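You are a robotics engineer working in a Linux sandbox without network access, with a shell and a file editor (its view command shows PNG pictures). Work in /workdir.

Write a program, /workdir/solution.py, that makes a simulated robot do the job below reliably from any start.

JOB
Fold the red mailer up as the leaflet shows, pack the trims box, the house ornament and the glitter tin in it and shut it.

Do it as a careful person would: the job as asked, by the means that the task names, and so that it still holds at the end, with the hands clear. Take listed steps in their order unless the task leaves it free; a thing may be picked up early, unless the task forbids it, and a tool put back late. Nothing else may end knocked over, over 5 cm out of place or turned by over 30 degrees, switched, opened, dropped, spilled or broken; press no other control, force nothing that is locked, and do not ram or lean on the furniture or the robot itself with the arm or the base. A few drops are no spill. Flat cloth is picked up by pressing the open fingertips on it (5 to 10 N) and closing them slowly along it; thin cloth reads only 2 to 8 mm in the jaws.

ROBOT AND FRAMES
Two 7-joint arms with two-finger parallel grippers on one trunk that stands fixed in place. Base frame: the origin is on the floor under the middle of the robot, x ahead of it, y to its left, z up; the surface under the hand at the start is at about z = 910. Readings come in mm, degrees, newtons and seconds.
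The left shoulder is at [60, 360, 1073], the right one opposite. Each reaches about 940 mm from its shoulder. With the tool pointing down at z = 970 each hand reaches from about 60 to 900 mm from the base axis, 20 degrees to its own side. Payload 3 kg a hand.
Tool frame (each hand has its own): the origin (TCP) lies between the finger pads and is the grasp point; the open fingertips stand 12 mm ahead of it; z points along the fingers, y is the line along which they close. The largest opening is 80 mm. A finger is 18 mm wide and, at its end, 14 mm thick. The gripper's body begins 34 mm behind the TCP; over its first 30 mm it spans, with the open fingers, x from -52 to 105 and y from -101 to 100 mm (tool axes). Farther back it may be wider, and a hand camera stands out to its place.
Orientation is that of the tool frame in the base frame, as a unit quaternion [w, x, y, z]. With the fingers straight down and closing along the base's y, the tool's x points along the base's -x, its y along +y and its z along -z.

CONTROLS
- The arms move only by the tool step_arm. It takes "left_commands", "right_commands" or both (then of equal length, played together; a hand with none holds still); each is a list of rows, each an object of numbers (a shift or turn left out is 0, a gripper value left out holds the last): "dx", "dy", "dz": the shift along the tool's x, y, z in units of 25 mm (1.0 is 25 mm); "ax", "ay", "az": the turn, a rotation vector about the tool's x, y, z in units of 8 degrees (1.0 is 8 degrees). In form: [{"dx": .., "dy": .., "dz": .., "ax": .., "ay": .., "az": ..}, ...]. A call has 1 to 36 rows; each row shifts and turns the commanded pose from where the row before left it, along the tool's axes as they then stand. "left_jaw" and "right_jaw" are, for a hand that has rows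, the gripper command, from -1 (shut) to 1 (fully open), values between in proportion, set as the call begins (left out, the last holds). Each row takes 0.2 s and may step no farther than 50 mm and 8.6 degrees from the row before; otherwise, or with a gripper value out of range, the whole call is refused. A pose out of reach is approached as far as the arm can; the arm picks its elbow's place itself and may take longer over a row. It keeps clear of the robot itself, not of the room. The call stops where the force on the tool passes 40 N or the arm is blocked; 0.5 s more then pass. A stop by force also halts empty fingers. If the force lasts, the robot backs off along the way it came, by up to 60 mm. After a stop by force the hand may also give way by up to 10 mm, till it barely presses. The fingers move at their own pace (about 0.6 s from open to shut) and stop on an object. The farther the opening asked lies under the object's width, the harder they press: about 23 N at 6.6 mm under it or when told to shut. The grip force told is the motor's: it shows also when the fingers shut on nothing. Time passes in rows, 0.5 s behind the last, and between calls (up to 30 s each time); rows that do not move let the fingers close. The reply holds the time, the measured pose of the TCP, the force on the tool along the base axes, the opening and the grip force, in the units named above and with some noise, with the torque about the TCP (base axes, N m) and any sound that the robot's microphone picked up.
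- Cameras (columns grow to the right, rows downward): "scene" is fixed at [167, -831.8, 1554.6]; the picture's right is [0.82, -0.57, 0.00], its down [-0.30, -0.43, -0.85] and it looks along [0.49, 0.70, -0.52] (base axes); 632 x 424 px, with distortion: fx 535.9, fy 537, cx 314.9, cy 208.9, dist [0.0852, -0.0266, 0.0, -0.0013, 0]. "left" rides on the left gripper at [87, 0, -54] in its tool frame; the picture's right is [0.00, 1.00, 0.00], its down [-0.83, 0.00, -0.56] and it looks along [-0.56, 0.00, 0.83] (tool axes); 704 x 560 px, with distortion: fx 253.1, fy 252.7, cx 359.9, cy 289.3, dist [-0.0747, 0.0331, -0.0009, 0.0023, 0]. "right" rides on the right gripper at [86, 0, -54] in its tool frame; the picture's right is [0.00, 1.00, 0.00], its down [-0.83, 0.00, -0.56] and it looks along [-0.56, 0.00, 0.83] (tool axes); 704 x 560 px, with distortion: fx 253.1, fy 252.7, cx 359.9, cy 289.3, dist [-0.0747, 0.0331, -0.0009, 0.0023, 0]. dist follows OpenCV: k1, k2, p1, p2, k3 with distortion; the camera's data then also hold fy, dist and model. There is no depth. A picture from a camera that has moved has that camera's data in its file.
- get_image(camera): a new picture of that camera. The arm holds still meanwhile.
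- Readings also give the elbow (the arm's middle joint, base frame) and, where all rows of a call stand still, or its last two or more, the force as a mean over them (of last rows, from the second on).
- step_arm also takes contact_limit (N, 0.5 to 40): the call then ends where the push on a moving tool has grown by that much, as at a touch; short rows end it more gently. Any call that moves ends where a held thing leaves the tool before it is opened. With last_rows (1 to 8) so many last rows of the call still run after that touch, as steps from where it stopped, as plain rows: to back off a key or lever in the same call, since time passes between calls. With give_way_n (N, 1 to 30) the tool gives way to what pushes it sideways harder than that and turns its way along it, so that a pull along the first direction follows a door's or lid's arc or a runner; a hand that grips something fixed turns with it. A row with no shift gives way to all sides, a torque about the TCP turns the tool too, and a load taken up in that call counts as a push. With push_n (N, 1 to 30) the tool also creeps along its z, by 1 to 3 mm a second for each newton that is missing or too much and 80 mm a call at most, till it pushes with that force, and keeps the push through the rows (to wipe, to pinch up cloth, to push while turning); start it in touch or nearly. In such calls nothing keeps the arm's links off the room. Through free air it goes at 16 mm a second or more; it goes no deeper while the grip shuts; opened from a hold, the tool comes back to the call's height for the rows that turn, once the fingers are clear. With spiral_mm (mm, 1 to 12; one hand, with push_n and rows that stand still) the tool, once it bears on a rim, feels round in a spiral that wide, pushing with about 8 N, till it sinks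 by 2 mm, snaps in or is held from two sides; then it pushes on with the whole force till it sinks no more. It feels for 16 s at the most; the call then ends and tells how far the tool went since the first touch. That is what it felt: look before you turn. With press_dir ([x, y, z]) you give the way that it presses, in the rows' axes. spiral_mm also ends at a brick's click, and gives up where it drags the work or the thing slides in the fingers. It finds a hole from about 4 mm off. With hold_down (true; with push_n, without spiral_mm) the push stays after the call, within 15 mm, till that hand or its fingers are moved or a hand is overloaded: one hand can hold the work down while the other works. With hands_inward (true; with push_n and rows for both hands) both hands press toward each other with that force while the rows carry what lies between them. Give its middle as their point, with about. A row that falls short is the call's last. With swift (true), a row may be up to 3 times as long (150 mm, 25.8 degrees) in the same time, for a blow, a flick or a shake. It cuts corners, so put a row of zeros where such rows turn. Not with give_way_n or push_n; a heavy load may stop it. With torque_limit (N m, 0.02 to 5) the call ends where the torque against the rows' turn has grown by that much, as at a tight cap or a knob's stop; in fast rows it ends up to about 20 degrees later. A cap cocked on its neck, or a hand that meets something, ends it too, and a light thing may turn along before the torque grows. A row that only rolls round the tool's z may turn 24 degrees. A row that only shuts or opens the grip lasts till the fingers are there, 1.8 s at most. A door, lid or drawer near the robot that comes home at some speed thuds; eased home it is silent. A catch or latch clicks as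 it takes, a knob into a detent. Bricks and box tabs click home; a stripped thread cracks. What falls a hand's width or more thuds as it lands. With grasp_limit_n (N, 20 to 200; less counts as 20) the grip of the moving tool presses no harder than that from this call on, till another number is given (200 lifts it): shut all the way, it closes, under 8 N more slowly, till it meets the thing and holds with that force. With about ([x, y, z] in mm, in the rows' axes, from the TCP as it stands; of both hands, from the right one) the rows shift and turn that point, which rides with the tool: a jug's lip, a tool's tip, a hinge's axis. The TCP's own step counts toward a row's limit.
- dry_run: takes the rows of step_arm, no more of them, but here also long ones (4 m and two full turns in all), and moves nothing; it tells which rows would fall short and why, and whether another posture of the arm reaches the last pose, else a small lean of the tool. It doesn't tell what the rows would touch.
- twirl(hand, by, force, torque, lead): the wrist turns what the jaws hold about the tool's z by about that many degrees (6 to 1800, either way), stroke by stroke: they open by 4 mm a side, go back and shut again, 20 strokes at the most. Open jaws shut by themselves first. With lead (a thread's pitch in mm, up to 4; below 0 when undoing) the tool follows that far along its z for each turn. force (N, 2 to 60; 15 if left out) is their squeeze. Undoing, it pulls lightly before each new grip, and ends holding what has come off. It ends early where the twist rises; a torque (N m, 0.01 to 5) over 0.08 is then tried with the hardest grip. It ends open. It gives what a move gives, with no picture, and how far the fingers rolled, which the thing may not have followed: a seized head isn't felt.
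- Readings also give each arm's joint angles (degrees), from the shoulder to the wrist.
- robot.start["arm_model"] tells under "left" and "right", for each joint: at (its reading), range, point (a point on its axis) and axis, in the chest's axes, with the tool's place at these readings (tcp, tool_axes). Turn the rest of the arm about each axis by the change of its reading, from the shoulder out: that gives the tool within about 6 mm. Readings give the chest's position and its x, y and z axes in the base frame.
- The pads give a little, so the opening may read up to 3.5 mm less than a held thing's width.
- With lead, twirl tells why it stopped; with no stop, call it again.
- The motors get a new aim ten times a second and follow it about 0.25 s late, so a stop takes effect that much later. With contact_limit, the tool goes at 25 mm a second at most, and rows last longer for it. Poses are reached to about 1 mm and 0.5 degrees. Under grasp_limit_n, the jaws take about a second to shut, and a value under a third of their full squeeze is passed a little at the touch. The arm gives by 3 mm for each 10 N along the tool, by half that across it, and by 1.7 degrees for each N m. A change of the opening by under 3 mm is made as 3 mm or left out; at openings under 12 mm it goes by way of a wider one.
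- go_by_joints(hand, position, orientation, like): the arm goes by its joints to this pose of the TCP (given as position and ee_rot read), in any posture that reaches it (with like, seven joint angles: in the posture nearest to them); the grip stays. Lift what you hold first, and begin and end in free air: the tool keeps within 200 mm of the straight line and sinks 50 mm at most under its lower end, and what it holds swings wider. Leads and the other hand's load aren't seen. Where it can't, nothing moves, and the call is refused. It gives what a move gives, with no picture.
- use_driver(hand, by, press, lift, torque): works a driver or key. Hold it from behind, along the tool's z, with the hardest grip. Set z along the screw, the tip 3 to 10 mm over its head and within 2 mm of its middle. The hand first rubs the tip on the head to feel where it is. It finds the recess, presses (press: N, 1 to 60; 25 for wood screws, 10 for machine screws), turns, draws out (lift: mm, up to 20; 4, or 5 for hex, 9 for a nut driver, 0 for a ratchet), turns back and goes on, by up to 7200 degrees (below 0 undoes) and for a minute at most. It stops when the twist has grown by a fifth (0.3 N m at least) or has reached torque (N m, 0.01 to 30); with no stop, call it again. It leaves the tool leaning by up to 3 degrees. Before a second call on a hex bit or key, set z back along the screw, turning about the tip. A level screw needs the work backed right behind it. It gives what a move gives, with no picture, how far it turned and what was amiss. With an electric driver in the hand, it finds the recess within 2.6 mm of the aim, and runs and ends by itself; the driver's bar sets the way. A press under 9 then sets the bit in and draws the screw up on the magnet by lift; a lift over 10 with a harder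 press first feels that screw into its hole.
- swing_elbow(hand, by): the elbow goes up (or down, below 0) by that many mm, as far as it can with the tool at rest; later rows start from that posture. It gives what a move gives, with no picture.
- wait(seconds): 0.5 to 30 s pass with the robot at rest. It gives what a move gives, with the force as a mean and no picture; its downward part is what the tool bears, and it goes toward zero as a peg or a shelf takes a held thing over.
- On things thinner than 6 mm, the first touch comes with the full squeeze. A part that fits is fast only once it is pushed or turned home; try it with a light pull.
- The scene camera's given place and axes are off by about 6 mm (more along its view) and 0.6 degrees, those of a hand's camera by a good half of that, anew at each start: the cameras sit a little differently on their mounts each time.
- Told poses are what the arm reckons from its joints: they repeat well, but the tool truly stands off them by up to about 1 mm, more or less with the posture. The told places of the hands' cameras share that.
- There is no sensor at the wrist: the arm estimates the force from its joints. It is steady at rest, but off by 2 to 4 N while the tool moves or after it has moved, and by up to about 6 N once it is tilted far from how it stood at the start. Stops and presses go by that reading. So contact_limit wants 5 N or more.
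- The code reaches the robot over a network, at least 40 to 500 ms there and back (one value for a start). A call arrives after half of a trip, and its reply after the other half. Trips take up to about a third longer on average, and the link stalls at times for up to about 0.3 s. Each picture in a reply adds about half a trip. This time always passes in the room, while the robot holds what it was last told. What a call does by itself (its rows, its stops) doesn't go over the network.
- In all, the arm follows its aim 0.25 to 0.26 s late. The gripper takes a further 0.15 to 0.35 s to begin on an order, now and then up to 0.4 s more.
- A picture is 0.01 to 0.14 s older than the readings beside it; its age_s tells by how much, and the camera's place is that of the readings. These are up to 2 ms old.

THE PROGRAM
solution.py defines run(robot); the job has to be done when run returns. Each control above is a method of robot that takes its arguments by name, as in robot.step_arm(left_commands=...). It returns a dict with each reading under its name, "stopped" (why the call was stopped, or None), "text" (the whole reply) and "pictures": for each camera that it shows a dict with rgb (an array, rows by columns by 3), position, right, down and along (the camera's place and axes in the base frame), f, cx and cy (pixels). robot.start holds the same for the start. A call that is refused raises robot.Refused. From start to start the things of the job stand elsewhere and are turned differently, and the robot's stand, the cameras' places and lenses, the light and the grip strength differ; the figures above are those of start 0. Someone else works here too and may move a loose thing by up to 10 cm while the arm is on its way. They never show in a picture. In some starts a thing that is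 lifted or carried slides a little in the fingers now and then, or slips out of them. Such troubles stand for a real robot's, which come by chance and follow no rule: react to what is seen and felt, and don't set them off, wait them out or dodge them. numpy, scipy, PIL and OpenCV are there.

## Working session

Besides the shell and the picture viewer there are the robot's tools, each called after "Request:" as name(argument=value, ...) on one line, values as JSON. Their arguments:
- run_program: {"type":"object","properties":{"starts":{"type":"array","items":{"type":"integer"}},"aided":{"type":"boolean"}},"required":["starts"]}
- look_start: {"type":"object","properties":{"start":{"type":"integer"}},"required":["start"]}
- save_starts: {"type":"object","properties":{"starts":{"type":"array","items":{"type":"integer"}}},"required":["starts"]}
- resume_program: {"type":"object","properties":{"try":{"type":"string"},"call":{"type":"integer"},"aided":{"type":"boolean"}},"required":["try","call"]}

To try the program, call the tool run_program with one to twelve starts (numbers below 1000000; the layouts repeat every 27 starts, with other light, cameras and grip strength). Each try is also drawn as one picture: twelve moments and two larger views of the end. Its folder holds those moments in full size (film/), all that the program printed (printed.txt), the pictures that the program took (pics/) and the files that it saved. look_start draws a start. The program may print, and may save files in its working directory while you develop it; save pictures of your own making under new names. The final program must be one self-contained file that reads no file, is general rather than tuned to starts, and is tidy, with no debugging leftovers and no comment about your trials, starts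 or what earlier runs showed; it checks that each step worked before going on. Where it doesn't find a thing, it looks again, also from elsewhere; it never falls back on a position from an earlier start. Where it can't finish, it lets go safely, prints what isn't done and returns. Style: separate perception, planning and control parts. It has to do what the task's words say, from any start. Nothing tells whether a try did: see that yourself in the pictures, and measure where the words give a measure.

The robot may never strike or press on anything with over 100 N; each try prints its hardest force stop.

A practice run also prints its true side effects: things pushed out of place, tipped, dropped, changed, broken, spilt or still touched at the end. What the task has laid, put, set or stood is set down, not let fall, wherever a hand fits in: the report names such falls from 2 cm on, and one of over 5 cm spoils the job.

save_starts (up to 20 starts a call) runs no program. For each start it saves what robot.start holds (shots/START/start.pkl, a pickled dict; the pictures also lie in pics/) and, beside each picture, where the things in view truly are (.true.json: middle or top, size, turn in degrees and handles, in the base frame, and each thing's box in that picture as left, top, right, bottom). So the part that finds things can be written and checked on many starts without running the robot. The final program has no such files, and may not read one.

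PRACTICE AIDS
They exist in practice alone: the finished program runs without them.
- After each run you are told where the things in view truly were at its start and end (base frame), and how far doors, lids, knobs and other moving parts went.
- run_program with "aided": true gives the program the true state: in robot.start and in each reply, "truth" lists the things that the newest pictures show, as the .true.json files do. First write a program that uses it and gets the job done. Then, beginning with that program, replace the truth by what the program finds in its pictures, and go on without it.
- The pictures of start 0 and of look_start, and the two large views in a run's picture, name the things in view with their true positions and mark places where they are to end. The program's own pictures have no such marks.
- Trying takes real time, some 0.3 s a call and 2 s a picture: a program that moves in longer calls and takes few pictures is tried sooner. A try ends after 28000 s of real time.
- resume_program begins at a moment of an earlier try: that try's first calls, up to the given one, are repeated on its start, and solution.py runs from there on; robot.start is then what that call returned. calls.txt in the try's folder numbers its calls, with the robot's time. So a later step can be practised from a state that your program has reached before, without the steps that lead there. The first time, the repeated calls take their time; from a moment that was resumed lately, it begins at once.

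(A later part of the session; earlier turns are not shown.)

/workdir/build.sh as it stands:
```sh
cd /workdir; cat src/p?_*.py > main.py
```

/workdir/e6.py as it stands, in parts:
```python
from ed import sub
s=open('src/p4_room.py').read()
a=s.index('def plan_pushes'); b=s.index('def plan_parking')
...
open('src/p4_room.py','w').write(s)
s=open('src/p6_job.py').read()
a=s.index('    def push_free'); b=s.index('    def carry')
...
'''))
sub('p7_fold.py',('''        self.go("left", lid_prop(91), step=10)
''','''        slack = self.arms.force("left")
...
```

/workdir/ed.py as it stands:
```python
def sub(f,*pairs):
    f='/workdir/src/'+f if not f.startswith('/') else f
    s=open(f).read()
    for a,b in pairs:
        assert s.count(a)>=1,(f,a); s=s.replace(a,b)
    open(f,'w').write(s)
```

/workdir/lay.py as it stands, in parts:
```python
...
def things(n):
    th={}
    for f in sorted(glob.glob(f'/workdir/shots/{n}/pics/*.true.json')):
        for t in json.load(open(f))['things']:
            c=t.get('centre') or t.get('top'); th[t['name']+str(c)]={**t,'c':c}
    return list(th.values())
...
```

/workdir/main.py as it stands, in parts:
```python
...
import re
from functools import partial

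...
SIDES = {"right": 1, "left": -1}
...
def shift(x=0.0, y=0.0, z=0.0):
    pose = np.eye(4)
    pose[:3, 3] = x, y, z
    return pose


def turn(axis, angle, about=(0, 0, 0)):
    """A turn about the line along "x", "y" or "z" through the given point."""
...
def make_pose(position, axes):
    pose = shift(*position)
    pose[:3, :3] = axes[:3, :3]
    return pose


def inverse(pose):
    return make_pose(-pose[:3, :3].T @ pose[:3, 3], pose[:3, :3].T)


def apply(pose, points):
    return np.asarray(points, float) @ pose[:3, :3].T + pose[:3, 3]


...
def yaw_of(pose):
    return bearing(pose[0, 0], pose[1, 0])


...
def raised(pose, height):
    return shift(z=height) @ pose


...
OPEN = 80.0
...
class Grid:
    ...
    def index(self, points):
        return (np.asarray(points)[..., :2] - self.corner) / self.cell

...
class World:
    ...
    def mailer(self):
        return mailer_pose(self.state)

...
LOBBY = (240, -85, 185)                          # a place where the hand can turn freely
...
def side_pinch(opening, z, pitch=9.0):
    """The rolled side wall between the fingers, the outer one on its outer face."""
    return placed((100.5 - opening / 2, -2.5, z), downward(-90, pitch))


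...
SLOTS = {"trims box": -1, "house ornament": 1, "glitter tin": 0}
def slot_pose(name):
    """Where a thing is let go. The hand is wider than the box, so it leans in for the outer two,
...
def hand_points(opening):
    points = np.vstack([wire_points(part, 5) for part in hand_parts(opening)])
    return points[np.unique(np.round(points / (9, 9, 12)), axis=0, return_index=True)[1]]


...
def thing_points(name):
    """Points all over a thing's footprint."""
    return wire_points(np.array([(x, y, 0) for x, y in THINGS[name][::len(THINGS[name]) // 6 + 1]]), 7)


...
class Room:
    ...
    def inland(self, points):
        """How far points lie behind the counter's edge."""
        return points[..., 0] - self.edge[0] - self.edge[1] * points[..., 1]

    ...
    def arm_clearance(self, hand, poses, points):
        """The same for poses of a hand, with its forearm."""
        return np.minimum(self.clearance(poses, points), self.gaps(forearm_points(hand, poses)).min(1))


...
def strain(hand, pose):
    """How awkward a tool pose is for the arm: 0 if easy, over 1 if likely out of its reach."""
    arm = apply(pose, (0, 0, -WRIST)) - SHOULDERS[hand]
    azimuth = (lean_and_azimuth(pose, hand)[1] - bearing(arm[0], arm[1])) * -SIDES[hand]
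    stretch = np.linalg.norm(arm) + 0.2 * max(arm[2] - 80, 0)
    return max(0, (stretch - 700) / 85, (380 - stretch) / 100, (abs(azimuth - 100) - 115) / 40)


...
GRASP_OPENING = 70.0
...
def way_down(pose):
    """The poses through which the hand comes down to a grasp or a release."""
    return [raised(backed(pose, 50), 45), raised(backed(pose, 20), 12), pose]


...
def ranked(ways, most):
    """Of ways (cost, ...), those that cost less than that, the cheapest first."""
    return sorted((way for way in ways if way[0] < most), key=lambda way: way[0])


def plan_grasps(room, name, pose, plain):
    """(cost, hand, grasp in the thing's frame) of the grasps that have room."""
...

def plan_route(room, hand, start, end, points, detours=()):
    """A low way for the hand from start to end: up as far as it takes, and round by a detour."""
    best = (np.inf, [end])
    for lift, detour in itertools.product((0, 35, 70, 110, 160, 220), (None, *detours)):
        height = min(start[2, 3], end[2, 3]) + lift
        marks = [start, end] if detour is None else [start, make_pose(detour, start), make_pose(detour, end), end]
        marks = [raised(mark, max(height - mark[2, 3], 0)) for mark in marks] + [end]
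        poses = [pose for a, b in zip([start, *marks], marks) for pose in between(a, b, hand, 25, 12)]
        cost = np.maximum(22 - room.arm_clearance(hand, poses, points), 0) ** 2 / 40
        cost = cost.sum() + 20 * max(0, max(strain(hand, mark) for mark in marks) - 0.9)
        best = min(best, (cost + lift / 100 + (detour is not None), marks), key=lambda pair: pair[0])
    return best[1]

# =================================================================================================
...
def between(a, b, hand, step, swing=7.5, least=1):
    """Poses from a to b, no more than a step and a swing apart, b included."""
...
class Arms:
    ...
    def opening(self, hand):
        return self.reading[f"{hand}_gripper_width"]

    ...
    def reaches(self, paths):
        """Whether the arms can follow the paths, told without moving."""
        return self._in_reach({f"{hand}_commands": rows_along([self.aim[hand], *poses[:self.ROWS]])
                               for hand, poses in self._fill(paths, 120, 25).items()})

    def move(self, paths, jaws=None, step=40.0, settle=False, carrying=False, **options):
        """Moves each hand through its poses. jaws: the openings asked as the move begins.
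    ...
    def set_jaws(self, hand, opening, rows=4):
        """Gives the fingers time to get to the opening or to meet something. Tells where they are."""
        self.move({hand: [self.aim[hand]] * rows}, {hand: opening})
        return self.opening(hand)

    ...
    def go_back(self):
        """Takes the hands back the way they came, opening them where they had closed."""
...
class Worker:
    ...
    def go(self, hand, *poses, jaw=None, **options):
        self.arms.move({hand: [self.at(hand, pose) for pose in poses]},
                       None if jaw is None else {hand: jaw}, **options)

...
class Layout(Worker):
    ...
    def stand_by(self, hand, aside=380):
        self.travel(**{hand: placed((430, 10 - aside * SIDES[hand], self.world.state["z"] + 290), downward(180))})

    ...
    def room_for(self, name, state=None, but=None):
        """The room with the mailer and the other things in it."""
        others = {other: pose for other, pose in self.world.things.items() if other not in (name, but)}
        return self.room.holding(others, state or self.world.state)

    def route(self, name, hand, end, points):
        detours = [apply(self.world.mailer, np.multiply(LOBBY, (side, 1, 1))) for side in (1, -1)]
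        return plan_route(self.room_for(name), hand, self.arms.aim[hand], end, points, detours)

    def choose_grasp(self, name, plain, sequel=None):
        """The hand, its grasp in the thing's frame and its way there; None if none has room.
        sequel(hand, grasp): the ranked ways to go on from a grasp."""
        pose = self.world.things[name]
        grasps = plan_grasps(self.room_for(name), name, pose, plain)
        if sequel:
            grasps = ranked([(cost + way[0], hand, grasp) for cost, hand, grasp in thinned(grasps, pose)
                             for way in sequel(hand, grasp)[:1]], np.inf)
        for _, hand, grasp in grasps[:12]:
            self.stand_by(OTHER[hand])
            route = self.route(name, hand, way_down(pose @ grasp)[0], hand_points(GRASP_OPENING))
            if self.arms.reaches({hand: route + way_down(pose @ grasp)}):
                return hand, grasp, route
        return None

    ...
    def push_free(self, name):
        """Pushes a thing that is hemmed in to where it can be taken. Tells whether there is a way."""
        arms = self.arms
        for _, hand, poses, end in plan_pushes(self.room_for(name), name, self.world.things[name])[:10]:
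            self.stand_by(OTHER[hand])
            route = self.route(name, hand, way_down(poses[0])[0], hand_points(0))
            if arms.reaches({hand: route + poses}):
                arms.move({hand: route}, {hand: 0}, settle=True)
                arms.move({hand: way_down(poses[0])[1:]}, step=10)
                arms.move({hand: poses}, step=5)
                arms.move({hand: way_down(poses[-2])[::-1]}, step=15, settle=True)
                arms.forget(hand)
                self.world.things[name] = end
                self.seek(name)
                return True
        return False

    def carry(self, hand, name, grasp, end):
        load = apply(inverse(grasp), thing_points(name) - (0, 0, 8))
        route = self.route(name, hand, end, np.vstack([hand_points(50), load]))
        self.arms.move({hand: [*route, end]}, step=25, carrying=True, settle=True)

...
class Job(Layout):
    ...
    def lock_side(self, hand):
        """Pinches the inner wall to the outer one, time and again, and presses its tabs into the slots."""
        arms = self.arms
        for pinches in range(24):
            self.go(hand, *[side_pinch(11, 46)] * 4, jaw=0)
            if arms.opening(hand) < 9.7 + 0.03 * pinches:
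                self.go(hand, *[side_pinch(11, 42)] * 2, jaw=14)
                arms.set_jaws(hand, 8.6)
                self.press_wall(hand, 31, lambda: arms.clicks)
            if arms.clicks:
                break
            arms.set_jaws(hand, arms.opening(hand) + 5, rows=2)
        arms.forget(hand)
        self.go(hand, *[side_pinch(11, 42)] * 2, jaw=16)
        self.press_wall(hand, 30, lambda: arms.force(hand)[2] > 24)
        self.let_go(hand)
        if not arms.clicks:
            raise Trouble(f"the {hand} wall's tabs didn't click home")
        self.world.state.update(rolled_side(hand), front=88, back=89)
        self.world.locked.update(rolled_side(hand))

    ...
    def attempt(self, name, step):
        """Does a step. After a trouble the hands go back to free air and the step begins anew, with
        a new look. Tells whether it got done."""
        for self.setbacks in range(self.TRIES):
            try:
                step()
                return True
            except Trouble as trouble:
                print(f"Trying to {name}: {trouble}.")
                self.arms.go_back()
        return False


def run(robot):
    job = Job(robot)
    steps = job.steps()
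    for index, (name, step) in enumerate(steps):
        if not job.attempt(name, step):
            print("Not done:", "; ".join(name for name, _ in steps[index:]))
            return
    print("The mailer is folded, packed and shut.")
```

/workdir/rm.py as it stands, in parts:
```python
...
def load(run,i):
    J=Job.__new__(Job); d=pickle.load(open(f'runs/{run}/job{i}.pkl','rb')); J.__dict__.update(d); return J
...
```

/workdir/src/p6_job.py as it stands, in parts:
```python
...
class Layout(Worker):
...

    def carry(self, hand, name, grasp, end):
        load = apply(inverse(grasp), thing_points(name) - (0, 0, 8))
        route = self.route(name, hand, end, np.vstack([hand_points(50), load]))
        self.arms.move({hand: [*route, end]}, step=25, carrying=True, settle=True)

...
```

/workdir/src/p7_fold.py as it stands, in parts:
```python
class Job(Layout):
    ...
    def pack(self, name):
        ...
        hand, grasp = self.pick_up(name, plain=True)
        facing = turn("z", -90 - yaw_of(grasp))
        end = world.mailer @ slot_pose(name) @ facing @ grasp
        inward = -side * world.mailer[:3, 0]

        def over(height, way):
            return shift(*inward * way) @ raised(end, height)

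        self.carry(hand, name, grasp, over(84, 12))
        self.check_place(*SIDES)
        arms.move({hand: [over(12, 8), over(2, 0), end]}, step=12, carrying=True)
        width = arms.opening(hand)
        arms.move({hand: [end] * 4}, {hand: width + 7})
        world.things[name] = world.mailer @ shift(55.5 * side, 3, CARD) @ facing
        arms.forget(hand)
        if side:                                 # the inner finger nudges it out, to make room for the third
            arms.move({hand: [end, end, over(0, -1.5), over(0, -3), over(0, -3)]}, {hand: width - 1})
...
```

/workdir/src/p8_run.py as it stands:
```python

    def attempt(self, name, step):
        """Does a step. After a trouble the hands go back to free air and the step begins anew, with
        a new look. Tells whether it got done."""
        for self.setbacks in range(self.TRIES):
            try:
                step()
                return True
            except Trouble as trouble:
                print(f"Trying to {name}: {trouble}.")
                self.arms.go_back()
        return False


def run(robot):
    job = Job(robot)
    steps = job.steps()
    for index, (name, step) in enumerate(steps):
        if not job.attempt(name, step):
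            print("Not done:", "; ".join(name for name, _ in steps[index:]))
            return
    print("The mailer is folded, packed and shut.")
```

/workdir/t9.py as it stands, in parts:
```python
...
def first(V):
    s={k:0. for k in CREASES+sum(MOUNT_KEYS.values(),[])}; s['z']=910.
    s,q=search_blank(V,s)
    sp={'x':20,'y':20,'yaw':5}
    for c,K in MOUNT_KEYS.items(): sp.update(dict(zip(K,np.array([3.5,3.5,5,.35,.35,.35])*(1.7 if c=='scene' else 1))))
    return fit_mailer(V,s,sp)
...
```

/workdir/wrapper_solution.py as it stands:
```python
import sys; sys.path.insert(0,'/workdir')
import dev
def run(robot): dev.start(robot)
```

```bash
cd /workdir && grep -nE -A7 "^THINGS|^THING_HEIGHT" src/p1_model.py | head -24; grep -nE "^(LOBBY|LOOKOUTS|SLOTS)" -A2 src/p4_poses.py; grep -n "def slot_pose" -A10 src/p4_poses.py; grep -nE "^(def|class) |    def " src/p1_model.py src/p2_see.py | cut -d: -f3- | tr '\n' ';' | sed 's/def //g; s/    / /g'; sed -n '/^class View/,/^def sample/p' src/p2_see.py; cat rm.py | head -20
```

```text
181:THING_HEIGHT = 18.0
182:THINGS = {                                       # outlines seen from above; the width is along x
183-    "trims box": [(-25, -40), (25, -40), (25, 40), (-25, 40)],
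184-    "house ornament": [(-25, -37.5), (25, -37.5), (25, 12.5), (0, 37.5), (-25, 12.5)],
185-    "glitter tin": [(26 * cos(a), 26 * sin(a)) for a in range(0, 360, 20)],
186-}
187-
188-TIP = 12.0                                       # the fingertips stand this far ahead of the TCP
189-FINGER = 14.0                                    # a fingertip's thickness
7:LOOKOUTS = (placed((160, -110, 235), downward(-45, 35)), placed((130, -130, 280), downward(-75, 25)))
8:LOBBY = (240, -85, 185)                          # a place where the hand can turn freely
9-FRONT_PAD = (-HALF_FINGER, 0, TIP)               # the fingertips' edge on the side without camera
10-REAR_PAD = (HALF_FINGER, 0, TIP)                 # and the one on the camera's side
--
173:SLOTS = {"trims box": -1, "house ornament": 1, "glitter tin": 0}
174-
175-
176:def slot_pose(name):
177-    """Where a thing is let go. The hand is wider than the box, so it leans in for the outer two,
178-    which come to stand on their inner edges."""
179-    side = SLOTS[name]
180-    if not side:
181-        return shift(0, -2, 21.3)
182-    return turn("y", -20 * side, (29 * side, 0, CARD)) @ shift(54 * side, 3, CARD + 3.5)
class Trouble(Exception):;sin(angle):;cos(angle):;bearing(x, y):;wrap(angle, period=360):;shift(x=0.0, y=0.0, z=0.0):;turn(axis, angle, about=(0, 0, 0)):;make_pose(position, axes):;inverse(pose):;apply(pose, points):;flat_pose(x, y, z, yaw):;yaw_of(pose):;mirrored(pose, side):;downward(azimuth, pitch=0.0, roll=0.0):;pointing(z, x):;placed(point, axes, tool_point=(0, 0, 0)):;backed(pose, distance):;raised(pose, height):;blank_panels():; strip(u, v0, v1):;hangs_on(panel, crease):;rolled_side(side):;crease_turn(name, angle):;mailer_pose(state):;panel_poses(state):;corners(xs, ys, zs):;hand_parts(opening):;wire_points(part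, count):;sample(image, pixels):;class View:; __init__(self, camera, picture, hands):; pose(self, state):; project(self, points, state):; rays(self, pixels, state):; _robot_mask(self, hands):;class Rims:; __init__(self, spacing=5.0):; _is_crease(self, point):; depths(self, poses, eye, rays):; contour(self, view, state):;  pixels_at(offset):;on_panels(poses, panel, local):;find_edges(level, soft, pixels, out, reach):;solve(misses, state, prior, spread, scale, nudge=0.05):;fit_mailer(views, prior, spread, reaches=(14, 9, 6, 4, 3, 3)):;  misses(guess):;rim_support(views, state):;class Overlap:; __init__(self, views):; __call__(self, state):; scan(self, state, **choices):;class Grid:; __init__(self, x_range, y_range, cell):; index(self, points):; place(self, index):; points(self, z):; pixels(self, view, z, state):; cover(self, outlines):;blank_outlines(pose):;search_blank(views, state):;class View:
    """A picture without its distortion, with what in it is red and what the robot hides."""

    def __init__(self, camera, picture, hands):
        """hands: name: (pose, opening, elbow) at the time of the picture."""
        self.camera = camera
        self.focal = np.array([picture["f"], picture.get("fy", picture["f"])])
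        self.centre = np.array([picture["cx"], picture["cy"]])
        axes = np.column_stack([picture[key] for key in ("right", "down", "along")])
        self.told = make_pose(picture["position"], Rotation.from_matrix(axes).as_matrix())
        lens = np.diag([*self.focal, 1.0])
        lens[:2, 2] = self.centre
        distortion = np.array(picture.get("dist", np.zeros(5)), float)
        rgb = np.asarray(picture["rgb"], np.float32)
        self.rgb = cv2.GaussianBlur(cv2.undistort(rgb, lens, distortion), (0, 0), 0.6)
        covered = cv2.undistort(np.ones(rgb.shape[:2], np.float32), lens, distortion) > 0.99
        shown = (covered & ~self._robot_mask(hands)).astype(np.uint8)
        self.shown = cv2.erode(shown, np.ones((7, 7)), borderValue=0).astype(np.float32)
        r, g, b = cv2.split(self.rgb)
        self.red_level = np.maximum(np.minimum(r - g, r - 2 * g + b), 0)
        self.red = np.clip((self.red_level / (r + 12) - 0.12) / 0.3, 0, 1)

    def pose(self, state):
        """The camera's pose, corrected by the mount errors that the state holds."""
        error = [state.get(key, 0.0) for key in MOUNT_KEYS[self.camera]]
        return self.told @ make_pose(error[:3], Rotation.from_rotvec(error[3:], True).as_matrix())

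    def project(self, points, state):
        """Pixels of base frame points; those behind the camera land far outside."""
        local = apply(inverse(self.pose(state)), points)
        pixels = local[..., :2] / np.maximum(local[..., 2:], 1) * self.focal + self.centre
        return np.where(local[..., 2:] > 5, np.clip(pixels, -9000, 9000), -9000)

    def rays(self, pixels, state):
        local = np.concatenate([(pixels - self.centre) / self.focal, np.ones_like(pixels[:, :1])], 1)
        return local @ self.pose(state)[:3, :3].T

    def _robot_mask(self, hands):
        mask = np.zeros(self.rgb.shape[:2], np.uint8)
        cube = np.array(corners((-55, 55), (-55, 55), (-55, 55)))
        for name, (pose, opening, elbow) in hands.items():
            parts = [apply(pose, part) for part in hand_parts(opening)]
            if name == self.camera:
                parts = parts[:1] + parts[6:]
            else:
                parts.append(np.vstack([apply(pose, (0, 0, -WRIST)) + cube, elbow + cube]))
            for part in parts:
                pixels = self.project(wire_points(part, 9), {})
                pixels = pixels[pixels[:, 0] > -9000]
                if len(pixels) > 2:
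                    cv2.fillConvexPoly(mask, cv2.convexHull(pixels.astype(np.int32)), 1)
        margin = 5 if self.camera == "scene" else 17
        return cv2.dilate(mask, np.ones((margin, margin))) > 0


class Rims:
    """Points along the rims of all panels, and the panels' outlines as half planes."""

    def __init__(self, spacing=5.0):
        points, normals, panel, self.planes = [], [], [], []
        for index, (*_, outline) in enumerate(PANELS.values()):
            outline = np.array(outline, float)
            planes = []
            for a, b in zip(outline, np.roll(outline, -1, 0)):
                length = np.linalg.norm(b - a)
                normal = np.array([b[1] - a[1], a[0] - b[0]]) / length
                normal *= np.sign(normal @ (a - outline.mean(0)))
                planes.append([*normal, -normal @ a])
                count = max(1, int(length / spacing))
                points += [a + (b - a) * (k + 0.5) / count for k in range(count)]
                normals += [normal] * count
                panel += [index] * count
            self.planes.append(np.array(planes))
        self.points, self.normals, self.panel = np.array(points), np.array(normals), np.array(panel)
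        self.cut = np.array([not self._is_crease(p) for p in self.points])

    def _is_crease(self, point):
        return sum((planes[:, :2] @ point + planes[:, 2]).max() < 0.1 for planes in self.planes) > 1

    def depths(self, poses, eye, rays):
        """For each ray from the eye, how many ray lengths away it meets the nearest panel."""
        nearest = np.full(len(rays), np.inf)
        for pose, planes in zip(poses, self.planes):
            start, along = apply(inverse(pose), eye), rays @ pose[:3, :3]
            depth = (CARD * (start[2] > CARD / 2) - start[2]) / (along[:, 2] + 1e-9)
            spot = start[:2] + depth[:, None] * along[:, :2]
            hit = (depth > 0) & ((spot @ planes[:, :2].T + planes[:, 2]).max(1) < 0)
            nearest = np.where(hit, np.minimum(nearest, depth), nearest)
        return nearest

    def contour(self, view, state):
        """The rim points at which red should end in this view: their panels, their places on
        these, their pixels and the outward directions there."""
        poses, eye = panel_poses(state), view.pose(state)[:3, 3]
        eyes = np.array([apply(inverse(pose), eye) for pose in poses])[self.panel]
        face = CARD * (eyes[:, 2] > CARD / 2)
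        local = np.column_stack([self.points, face])

        def pixels_at(offset):
            return view.project(on_panels(poses, self.panel, local + offset), state)

        pixels = pixels_at(0)
        zero = np.zeros(len(local))
        along = pixels_at(np.column_stack([-self.normals[:, 1], self.normals[:, 0], zero])) - pixels
        out = along[:, ::-1] * (1, -1) / (np.linalg.norm(along, axis=1, keepdims=True) + 1e-9)
        out *= np.sign(((pixels_at(np.column_stack([self.normals, zero])) - pixels) * out).sum(1))[:, None]
        cut_width = ((pixels_at(np.column_stack([zero, zero, CARD - 2 * face])) - pixels) * out).sum(1)
        rays = on_panels(poses, self.panel, local) - eye
        in_front = self.depths(poses, eye, rays) > 1 - 1.5 / np.linalg.norm(rays, axis=1)
        outside, inside = (np.isfinite(self.depths(poses, eye, view.rays(pixels + d * out, state)))
                           for d in (3, -3))
        standing = np.abs(poses[self.panel, 2, 2]) < 0.9
        use = in_front & inside & (~outside | (self.cut & standing & (cut_width > 1.5)))
        use &= sample(view.shown, pixels) > 0.99
        return self.panel[use], local[use], pixels[use], out[use]


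def on_panels(poses, panel, local):
    return np.einsum("nij,nj->ni", poses[panel, :3, :3], local) + poses[panel, :3, 3]


RIMS = Rims()


def find_edges(level, soft, pixels, out, reach):
    """Searches along the outward lines for the places where a colour ends. soft says how surely a
    pixel has that colour, level how much of it. Gives the offsets in pixels, NaN where none."""
    steps = np.arange(-reach - 3, reach + 3.01, 0.5)
    line = pixels[:, None] + steps[None, :, None] * out[:, None]
    drop = -ndimage.gaussian_filter1d(sample(soft, line), 2.0, axis=1, order=1, mode="nearest")
    best = np.argmax(drop * np.exp(-(steps / reach) ** 2 / 2) * (np.abs(steps) <= reach), axis=1)
    slope = np.maximum(-np.gradient(sample(level, line), axis=1), 0) ** 2
    slope *= np.abs(steps - steps[best][:, None]) <= 2.5
    offsets = slope @ steps / (slope.sum(1) + 1e-9)
    return np.where(drop[np.arange(len(best)), best] > 0.05, offsets, np.nan)


def solve(misses, state, prior, spread, scale, nudge=0.05):
    """A few robust Gauss-Newton steps on the keys of spread, which pulls them toward the prior."""
    state, keys = dict(state), list(spread)
    pull = np.array([1 / spread[key] ** 2 for key in keys])
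    miss = misses(state)
    slopes = np.column_stack([(misses({**state, key: state[key] + nudge}) - miss) / nudge for key in keys])
    away = np.array([state[key] - prior[key] for key in keys])
    step = np.zeros(len(keys))
    for _ in range(6):
        weights = 0.3 / (1 + ((miss + slopes @ step) / scale) ** 2) ** 2 / scale ** 2
        normal = (slopes.T * weights) @ slopes + np.diag(pull)
        step = -np.linalg.solve(normal, (slopes.T * weights) @ miss + pull * away)
    state.update({key: state[key] + change for key, change in zip(keys, step)})
    return state, miss + slopes @ step


def fit_mailer(views, prior, spread, reaches=(14, 9, 6, 4, 3, 3)):
    """Fits the mailer's rims to the red in the views. Gives the state and the share of the rims
    that was found where the state has them."""
    state, share = dict(prior), 0.0
    for reach in reaches:
        found, expected = [], 0
        for view in views:
            panel, local, pixels, out = RIMS.contour(view, state)
            expected += len(panel)
            if len(panel):
                offsets = find_edges(view.red_level, view.red, pixels, out, reach)
                edges = pixels + np.nan_to_num(offsets)[:, None] * out
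                ok = np.isfinite(offsets) & (sample(view.shown, edges) > 0.99)
                found.append((view, panel[ok], local[ok], edges[ok], out[ok]))
        if sum(len(item[1]) for item in found) < 20:
            return state, 0.0

        def misses(guess):
            poses = panel_poses(guess)
            return np.concatenate([((view.project(on_panels(poses, panel, local), guess) - edges) * out).sum(1)
                                   for view, panel, local, edges, out in found])

        state, miss = solve(misses, state, prior, spread, max(reach / 2.5, 1.0))
        share = np.count_nonzero(np.abs(miss) < 1.5) / expected
    return state, share


def rim_support(views, state):
    """For each panel, how many of its rim points should show in the views, and how many do."""
    support = np.zeros((2, len(PANELS)))
    for view in views:
        panel, _, pixels, out = RIMS.contour(view, state)
        if len(panel):
            hits = np.nan_to_num(np.exp(-find_edges(view.red_level, view.red, pixels, out, 3) ** 2 / 6))
            support += np.bincount(panel, minlength=len(PANELS)), np.bincount(panel, hits, len(PANELS))
    return support


class Overlap:
    """Scores states by how much red their panels cover, less what they cover that isn't red."""

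    SHRINK = 3

    def __init__(self, views):
        self.views = views
        self.gains = [((2 * view.red - 1) * view.shown)[::self.SHRINK, ::self.SHRINK] for view in views]
        self.outlines = [np.array([(u, v, CARD / 2) for u, v in panel[-1]]) for panel in PANELS.values()]
        self.breaks = np.cumsum([len(outline) for outline in self.outlines])[:-1]

    def __call__(self, state):
        points = np.vstack([apply(*pair) for pair in zip(panel_poses(state), self.outlines)])
        score = 0.0
        for view, gain in zip(self.views, self.gains):
            mask = np.zeros(gain.shape, np.uint8)
            for outline in np.split(view.project(points, state), self.breaks):
                if outline.min() > -9000:
                    cv2.fillConvexPoly(mask, np.int32(outline * 8 / self.SHRINK), 1, shift=3)
            score += gain[mask > 0].sum()
        return score

    def scan(self, state, **choices):
        """The best of all combinations of the choices, the first of them where several are equal."""
        options = ({**state, **dict(zip(choices, values))} for values in itertools.product(*choices.values()))
        return max(options, key=self)


class Grid:
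    """Cells on a level plane: rows go along the base's x, columns along its y."""

    def __init__(self, x_range, y_range, cell):
        self.cell, self.corner = cell, np.array([x_range[0], y_range[0]], float)
        self.x, self.y = np.meshgrid(np.arange(*x_range, cell), np.arange(*y_range, cell), indexing="ij")

    def index(self, points):
        return (np.asarray(points)[..., :2] - self.corner) / self.cell

    def place(self, index):
        return self.corner + np.asarray(index) * self.cell

    def points(self, z):
        return np.stack([self.x, self.y, np.full(self.x.shape, z)], -1)

    def pixels(self, view, z, state):
        return view.project(self.points(z), state)

    def cover(self, outlines):
        """The cells under convex outlines."""
        mask = np.zeros(self.x.shape, np.uint8)
        for outline in outlines:
            cv2.fillConvexPoly(mask, np.int32(self.index(outline)[:, ::-1] * 8), 1, shift=3)
        return mask > 0


def blank_outlines(pose):
    return [apply(pose, [(u, v, 0) for u, v in panel[-1]]) for panel in PANELS.values()]


def search_blank(views, state):
    """Looks for the flat blank anywhere in reach. Gives the state and the share of it seen red."""
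    grid = Grid((0, 1400), (-800, 900), 6.0)
    red, shown = np.zeros((2, *grid.x.shape), np.float32)
    for view in views:
        pixels = grid.pixels(view, state["z"] + CARD, state)
        red += sample(view.red * view.shown, pixels)
        shown += sample(view.shown, pixels)
    evidence = ((2 * red - shown) / np.maximum(shown, 1)).astype(np.float32)
    patch = Grid((-306, 307), (-306, 307), grid.cell)
    best = (-np.inf, state)
    for yaw in range(-180, 180, 4):
        shape = patch.cover(blank_outlines(turn("z", yaw))).astype(np.float32)
        scores = cv2.matchTemplate(evidence, shape, cv2.TM_CCORR) / shape.sum()
        x, y = grid.place(np.unravel_index(scores.argmax(), scores.shape)) - patch.corner
        best = max(best, (scores.max(), {**state, "x": x, "y": y, "yaw": yaw}), key=lambda b: b[0])
    return best[1], best[0]

"""rm.load(run,i) -> job ; rm.draw(job) -> map picture"""
import pickle,cv2
from main import *
np.set_printoptions(precision=1,suppress=True,linewidth=200)
def load(run,i):
    J=Job.__new__(Job); d=pickle.load(open(f'runs/{run}/job{i}.pkl','rb')); J.__dict__.update(d); return J
def draw(room,things={},state=None,pts=()):
    h=room.holding(things,state).heights; im=cv2.applyColorMap(np.uint8(np.clip(h*0.85+(h>0)*25,0,255)),cv2.COLORMAP_JET)[...,::-1].copy(); im[h==0]=0
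    for n,P in things.items(): im[room.footprint(n,P)]=255
    for p in pts:
        i=np.rint(MAP.index(p)).astype(int).clip(0,np.array(h.shape)-1); im[i[...,0],i[...,1]]=(255,0,255)
    return cv2.resize(im[::-1,::-1],None,fx=2,fy=2,interpolation=cv2.INTER_NEAREST)
```

```bash
cd /workdir && cat > e7.py <<'E'
import ed
ed.sub('p4_room.py',('''def plan_route(room, hand, start, end, points, detours=()):
    """A low way for the hand from start to end: up as far as it takes, and round by a detour."""
    best = (np.inf, [end])
    for lift, detour in itertools.product((0, 35, 70, 110, 160, 220), (None, *detours)):
        height = min(start[2, 3], end[2, 3]) + lift
        marks = [start, end] if detour is None else [start, make_pose(detour, start), make_pose(detour, end), end]
        marks = [raised(mark, max(height - mark[2, 3], 0)) for mark in marks] + [end]
        poses = [pose for a, b in zip([start, *marks], marks) for pose in between(a, b, hand, 25, 12)]
        cost = np.maximum(22 - room.arm_clearance(hand, poses, points), 0) ** 2 / 40
        cost = cost.sum() + 20 * max(0, max(strain(hand, mark) for mark in marks) - 0.9)
        best = min(best, (cost + lift / 100 + (detour is not None), marks), key=lambda pair: pair[0])
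    return best[1]
''','''def plan_routes(room, hand, start, end, points, detours, loaded):
    """(cost, poses) of ways from start to end: up as far as it takes, and round by a detour, where the
    hand turns. A load might slip, so it is kept low and away from the counter's edge."""
    ways = []
    for lift, detour in itertools.product((0, 35, 70, 110, 160, 220), (None, *detours)):
        marks = [start, end]
        if detour is not None:
            turned = make_pose(detour, end)
            marks[1:1] = make_pose(detour, start), turned, raised(turned, max(end[2, 3] - turned[2, 3], 0))
        height = min(start[2, 3], end[2, 3]) + lift
        marks = [raised(mark, max(height - mark[2, 3], 0)) for mark in marks] + [end]
        poses = np.array([pose for a, b in zip([start, *marks], marks) for pose in between(a, b, hand, 25, 12)])
        risk = (poses[:, 2, 3] - room.z - 40) / 500 + np.maximum(65 - room.inland(poses[:, :3, 3]), 0) / 130
        cost = (np.maximum(22 - room.arm_clearance(hand, poses, points), 0) ** 2 / 40 + loaded * risk).sum()
        cost += 20 * max(0, max(strain(hand, mark) for mark in marks) - 0.9)
        ways.append((cost + lift / 100 + (detour is not None) * (1 - loaded), marks))
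    return ranked(ways, np.inf)
'''))
ed.sub('p6_job.py',('''    def route(self, name, hand, end, points):
        detours = [apply(self.world.mailer, np.multiply(LOBBY, (side, 1, 1))) for side in (1, -1)]
        return plan_route(self.room_for(name), hand, self.arms.aim[hand], end, points, detours)
''','''    def routes(self, name, hand, end, points, loaded=False):
        """Ways for the hand to a pose, the best first."""
        start, places = self.arms.aim[hand], [LOBBY]
        if loaded:
            places += itertools.product((170, 220, 280), (-30, 30), (start[2, 3] - self.room.z,))
        detours = [apply(self.world.mailer, np.multiply(place, (side, 1, 1))) for place in places for side in (1, -1)]
        ways = plan_routes(self.room_for(name), hand, start, end, points, [start[:3, 3]] * loaded + detours, loaded)
        return [poses for cost, poses in ways if cost < ways[0][0] + 8]
'''),
("route = self.route(name, hand, way_down(pose @ grasp)[0], hand_points(GRASP_OPENING))","route = self.routes(name, hand, way_down(pose @ grasp)[0], hand_points(GRASP_OPENING))[0]"),
("route = self.route(name, hand, way_down(poses[0])[0], hand_points(0))","route = self.routes(name, hand, way_down(poses[0])[0], hand_points(0))[0]"),
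('''        route = self.route(name, hand, end, np.vstack([hand_points(50), load]))
''','''        routes = self.routes(name, hand, end, np.vstack([hand_points(50), load]), loaded=True)
        route = next((route for route in routes[:8] if self.arms.reaches({hand: route})), routes[0])
'''))
ed.sub('p7_fold.py',('''            self.go(hand, *[side_pinch(11, 46)] * 4, jaw=0)
''','''            self.go(hand, *[side_pinch(11, 46)] * 4, jaw=0)
            if arms.opening(hand) < 5:
                break
'''))
E
python e7.py && bash build.sh && cat > t25.py <<'E'
import sys,time,rm,glob,os
from main import *
for run in sys.argv[1:]:
  for i,name in zip((8,9,10),SLOTS):
    J=rm.load(run,i); w=J.world
    g=plan_grasps(J.room_for(name),name,w.things[name],True)
    if not g: print(run,name,'none'); continue
    _,hand,grasp=g[0]; J.arms.aim[hand]=way_down(w.things[name]@grasp)[1]
    end=w.mailer@slot_pose(name)@turn('z',-90-yaw_of(grasp))@grasp; end=shift(*(-SLOTS[name]*w.mailer[:3,0]*12))@raised(end,84)
    pts=np.vstack([hand_points(50),apply(inverse(grasp),thing_points(name)-(0,0,8))]); t=time.time()
    r=J.routes(name,hand,end,pts,True)[0]; t=time.time()-t
    P=np.array([p for a,b in zip([J.arms.aim[hand],*r],r) for p in between(a,b,hand,25)])
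    print(run[4:],name[:5],hand[0],'n',len(P),'hi',(P[:,2,3]>990).sum(),'zmax %d'%(P[:,2,3].max()-910),'inl %d'%J.room.inland(P[:,:3,3]).min(),'gap %d'%J.room_for(name).arm_clearance(hand,P,pts).min(),'t%.1f'%t)
E
python t25.py 108_start{2,3,10,13,15,25,26,27}
```

```text
start2 trims r n 37 hi 36 zmax 208 inl 22 gap 8 t0.5
108_start2 house ornament none
start2 glitt r n 52 hi 51 zmax 122 inl 69 gap 8 t0.4
start3 trims r n 33 hi 30 zmax 185 inl 18 gap 4 t0.3
108_start3 house ornament none
start3 glitt r n 30 hi 26 zmax 185 inl 18 gap 4 t0.3
start10 trims r n 33 hi 32 zmax 118 inl 42 gap 8 t0.3
108_start10 house ornament none
start10 glitt r n 22 hi 12 zmax 122 inl 41 gap 8 t0.3
start13 trims r n 35 hi 34 zmax 185 inl 14 gap 4 t0.3
start13 house r n 50 hi 49 zmax 118 inl 63 gap 8 t0.5
start13 glitt r n 26 hi 23 zmax 185 inl 15 gap 4 t0.3
108_start15 trims box none
108_start15 house ornament none
start15 glitt r n 26 hi 23 zmax 185 inl -6 gap 4 t0.5
start25 trims r n 37 hi 34 zmax 185 inl 30 gap 4 t0.5
108_start25 house ornament none
start25 glitt r n 31 hi 30 zmax 185 inl 32 gap 4 t0.3
start26 trims r n 36 hi 34 zmax 185 inl 64 gap 4 t0.4
start26 house r n 53 hi 51 zmax 185 inl 25 gap 0 t0.4
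start26 glitt r n 28 hi 27 zmax 185 inl 29 gap 8 t0.3
start27 trims r n 29 hi 26 zmax 185 inl 29 gap 8 t0.3
start27 house r n 46 hi 45 zmax 118 inl 84 gap 8 t0.4
start27 glitt r n 56 hi 54 zmax 185 inl 29 gap 8 t0.4
```

```bash
cd /workdir && cat > e7.py <<'E'
import ed,re
s=open('src/p4_room.py').read(); i=s.index('def plan_routes')
open('src/p4_room.py','w').write(s[:i]+'''def plan_routes(room, hand, start, end, points, detours, loaded):
    """(cost, poses) of ways from start to end, straight or by a detour where the hand turns.
    A load might slip, so it is kept low and away from the counter's edge."""
    def cost(marks):
        poses = np.array([pose for a, b in zip(marks, marks[1:]) for pose in between(a, b, hand, 25, 12)])
        risk = (poses[:, 2, 3] - room.z - 20) / 500 + np.maximum(65 - room.inland(poses[:, :3, 3]), 0) / 130
        close = np.maximum(22 - room.arm_clearance(hand, poses, points), 0) ** 2 / 40
        return (close + loaded * risk).sum() + 20 * max(0, max(strain(hand, mark) for mark in marks[1:]) - 0.9)

    def leg(a, b):
        """Up as far as it takes, over and down."""
        arcs = {lift: [raised(mark, max(min(a[2, 3], b[2, 3]) + lift - mark[2, 3], 0)) for mark in (a, b)] + [b]
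                for lift in (0, 35, 70, 110, 160, 220)}
        return ranked([(cost([a, *arc]) + lift / 100, arc) for lift, arc in arcs.items()], np.inf)[0]

    ways = [leg(start, end)]
    for detour in detours:
        come, turned = make_pose(detour, start), make_pose(detour, end)
        (first_cost, first), (last_cost, last) = leg(start, come), leg(turned, end)
        ways.append((first_cost + cost([come, turned]) + last_cost + 1 - loaded, first + [turned] + last))
    return ranked(ways, np.inf)
''')
ed.sub('p6_job.py',("places += itertools.product((170, 220, 280), (-30, 30), (start[2, 3] - self.room.z,))","places += itertools.product((190, 240, 290), (-30, 30), (start[2, 3] - self.room.z, 115))"),
("for place in places for side in (1, -1)]","for place in places\n                   for side in (1, -1) if place is LOBBY or side * (self.world.state[\"y\"] - start[1, 3]) > 0]"))
E
python e7.py && bash build.sh && sed -i "s/print(run\[4:\]/print(np.round(w.things[name][:2,3]),'turn %d'%(lean_and_azimuth(end,hand)[1]-lean_and_azimuth(J.arms.aim[hand],hand)[1]),run[4:]/; s/if not g: print(run,name,'none'); continue/if not g: continue/" t25.py && python t25.py 108_start{2,3,10,13,15,25,26,27}
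```

```text
[693. -83.] turn -15 start2 trims r n 35 hi 34 zmax 208 inl 22 gap 8 t0.3
[ 639. -185.] turn -204 start2 glitt r n 51 hi 13 zmax 122 inl 69 gap 8 t0.3
[ 698. -196.] turn -35 start3 trims r n 34 hi 31 zmax 185 inl 18 gap 4 t0.3
[ 793. -243.] turn 0 start3 glitt r n 31 hi 27 zmax 185 inl 18 gap 4 t0.3
[ 759. -183.] turn -34 start10 trims r n 37 hi 26 zmax 118 inl 42 gap 8 t0.3
[ 678. -133.] turn -5 start10 glitt r n 22 hi 21 zmax 122 inl 41 gap 8 t0.3
[ 790. -282.] turn 15 start13 trims r n 36 hi 35 zmax 185 inl 14 gap 4 t0.3
[ 585. -211.] turn -212 start13 house r n 52 hi 14 zmax 118 inl 63 gap 8 t0.3
[ 722. -196.] turn 7 start13 glitt r n 27 hi 24 zmax 185 inl 15 gap 4 t0.3
[ 757. -160.] turn 0 start15 glitt r n 27 hi 24 zmax 185 inl -6 gap 4 t0.3
[697. -98.] turn -67 start25 trims r n 38 hi 35 zmax 185 inl 30 gap 4 t0.3
[ 716. -238.] turn 16 start25 glitt r n 32 hi 31 zmax 185 inl 32 gap 4 t0.3
[ 605. -232.] turn -77 start26 trims r n 37 hi 35 zmax 185 inl 64 gap 4 t0.3
[ 493. -241.] turn -224 start26 house r n 54 hi 52 zmax 185 inl 25 gap 0 t0.3
[ 702. -196.] turn 2 start26 glitt r n 31 hi 30 zmax 185 inl 29 gap 8 t0.3
[ 667. -226.] turn 5 start27 trims r n 30 hi 27 zmax 185 inl 29 gap 8 t0.3
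[ 645. -341.] turn -133 start27 house r n 49 hi 48 zmax 149 inl 83 gap 12 t0.4
[ 473. -224.] turn -250 start27 glitt r n 54 hi 13 zmax 122 inl 68 gap 8 t0.3
```

```bash
cd /workdir && cat > e7.py <<'E'
import ed,re
ed.sub('p6_job.py',('''    def carry(self, hand, name, grasp, end):
''','''    def carry(self, hand, name, grasp, *poses):
'''),("routes = self.routes(name, hand, end, np.vstack([hand_points(50), load]), loaded=True)","routes = self.routes(name, hand, poses[0], np.vstack([hand_points(50), load]), loaded=True)"),
("self.arms.move({hand: [*route, end]}, step=25, carrying=True, settle=True)","self.arms.move({hand: [*route, *poses[1:], poses[-1]]}, step=25, carrying=True, settle=True)"),
("(190, 240, 290), (-30, 30), (start","(190, 240, 290), (-25, 30), (start"))
ed.sub('p7_fold.py',("self.carry(hand, name, grasp, over(84, 12))","self.carry(hand, name, grasp, shift(*-20 * world.mailer[:3, 1]) @ over(95, 12), over(84, 12))"))
E
python e7.py && bash build.sh && sed -i "s/@raised(end,84)/@shift(*-20*w.mailer[:3,1])@raised(end,95)/" t25.py && python t25.py 108_start{2,3,10,13,15,25,26,27} | cut -d']' -f2
```

```text
 turn -15 start2 trims r n 33 hi 32 zmax 208 inl 82 gap 8 t0.3
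 turn -204 start2 glitt r n 51 hi 13 zmax 133 inl 74 gap 20 t0.3
 turn -35 start3 trims r n 31 hi 14 zmax 125 inl 78 gap 24 t0.3
 turn 0 start3 glitt r n 29 hi 14 zmax 133 inl 75 gap 12 t0.3
 turn -34 start10 trims r n 33 hi 32 zmax 125 inl 47 gap 14 t0.3
 turn -5 start10 glitt r n 22 hi 18 zmax 133 inl 46 gap 22 t0.3
 turn 15 start13 trims r n 32 hi 26 zmax 125 inl 39 gap 20 t0.4
 turn -212 start13 house r n 52 hi 14 zmax 125 inl 44 gap 17 t0.3
 turn 7 start13 glitt r n 23 hi 19 zmax 133 inl 40 gap 23 t0.3
 turn 0 start15 glitt r n 24 hi 14 zmax 133 inl 53 gap 20 t0.3
 turn -67 start25 trims r n 34 hi 12 zmax 125 inl 89 gap 22 t0.3
 turn 16 start25 glitt r n 31 hi 24 zmax 133 inl 89 gap 20 t0.3
 turn -77 start26 trims r n 33 hi 29 zmax 125 inl 85 gap 24 t0.3
 turn -224 start26 house r n 52 hi 14 zmax 125 inl 81 gap 20 t0.3
 turn 2 start26 glitt r n 27 hi 14 zmax 133 inl 89 gap 20 t0.3
 turn 5 start27 trims r n 26 hi 22 zmax 125 inl 89 gap 16 t0.3
 turn -133 start27 house r n 47 hi 46 zmax 125 inl 88 gap 17 t0.3
 turn -250 start27 glitt r n 53 hi 51 zmax 133 inl 68 gap 11 t0.3
```

```bash
cd /workdir && cat > e7.py <<'E'
import ed,re
ed.sub('p7_fold.py',('''                self.arms.go_back()
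        return False
''','''                self.arms.go_back()
        return False

    def give_up(self):
        """Leaves the hands open and clear of everything."""
        for hand in SIDES:
            with suppress(Trouble):
                self.arms.set_jaws(hand, OPEN)
                self.stand_by(hand)
'''))
ed.sub('p8_run.py',('''            print("Not done:"''','''            job.give_up()
            print("Not done:"'''))
ed.sub('p1_model.py',('from functools import partial','from contextlib import suppress\nfrom functools import partial'))
E
python e7.py && bash build.sh && python -c "import main" && head -30 main.py && cmp wrapper_solution.py solution.py
```

```text
Traceback (most recent call last):
  File "/workdir/e7.py", line 2, in <module>
    ed.sub('p7_fold.py',('''                self.arms.go_back()
    ~~~~~~^^^^^^^^^^^^^^^^^^^^^^^^^^^^^^^^^^^^^^^^^^^^^^^^^^^^^
  File "/workdir/ed.py", line 5, in sub
    assert s.count(a)>=1,(f,a); s=s.replace(a,b)
           ^^^^^^^^^^^^^
AssertionError: ('/workdir/src/p7_fold.py', '                self.arms.go_back()\n        return False\n')
```

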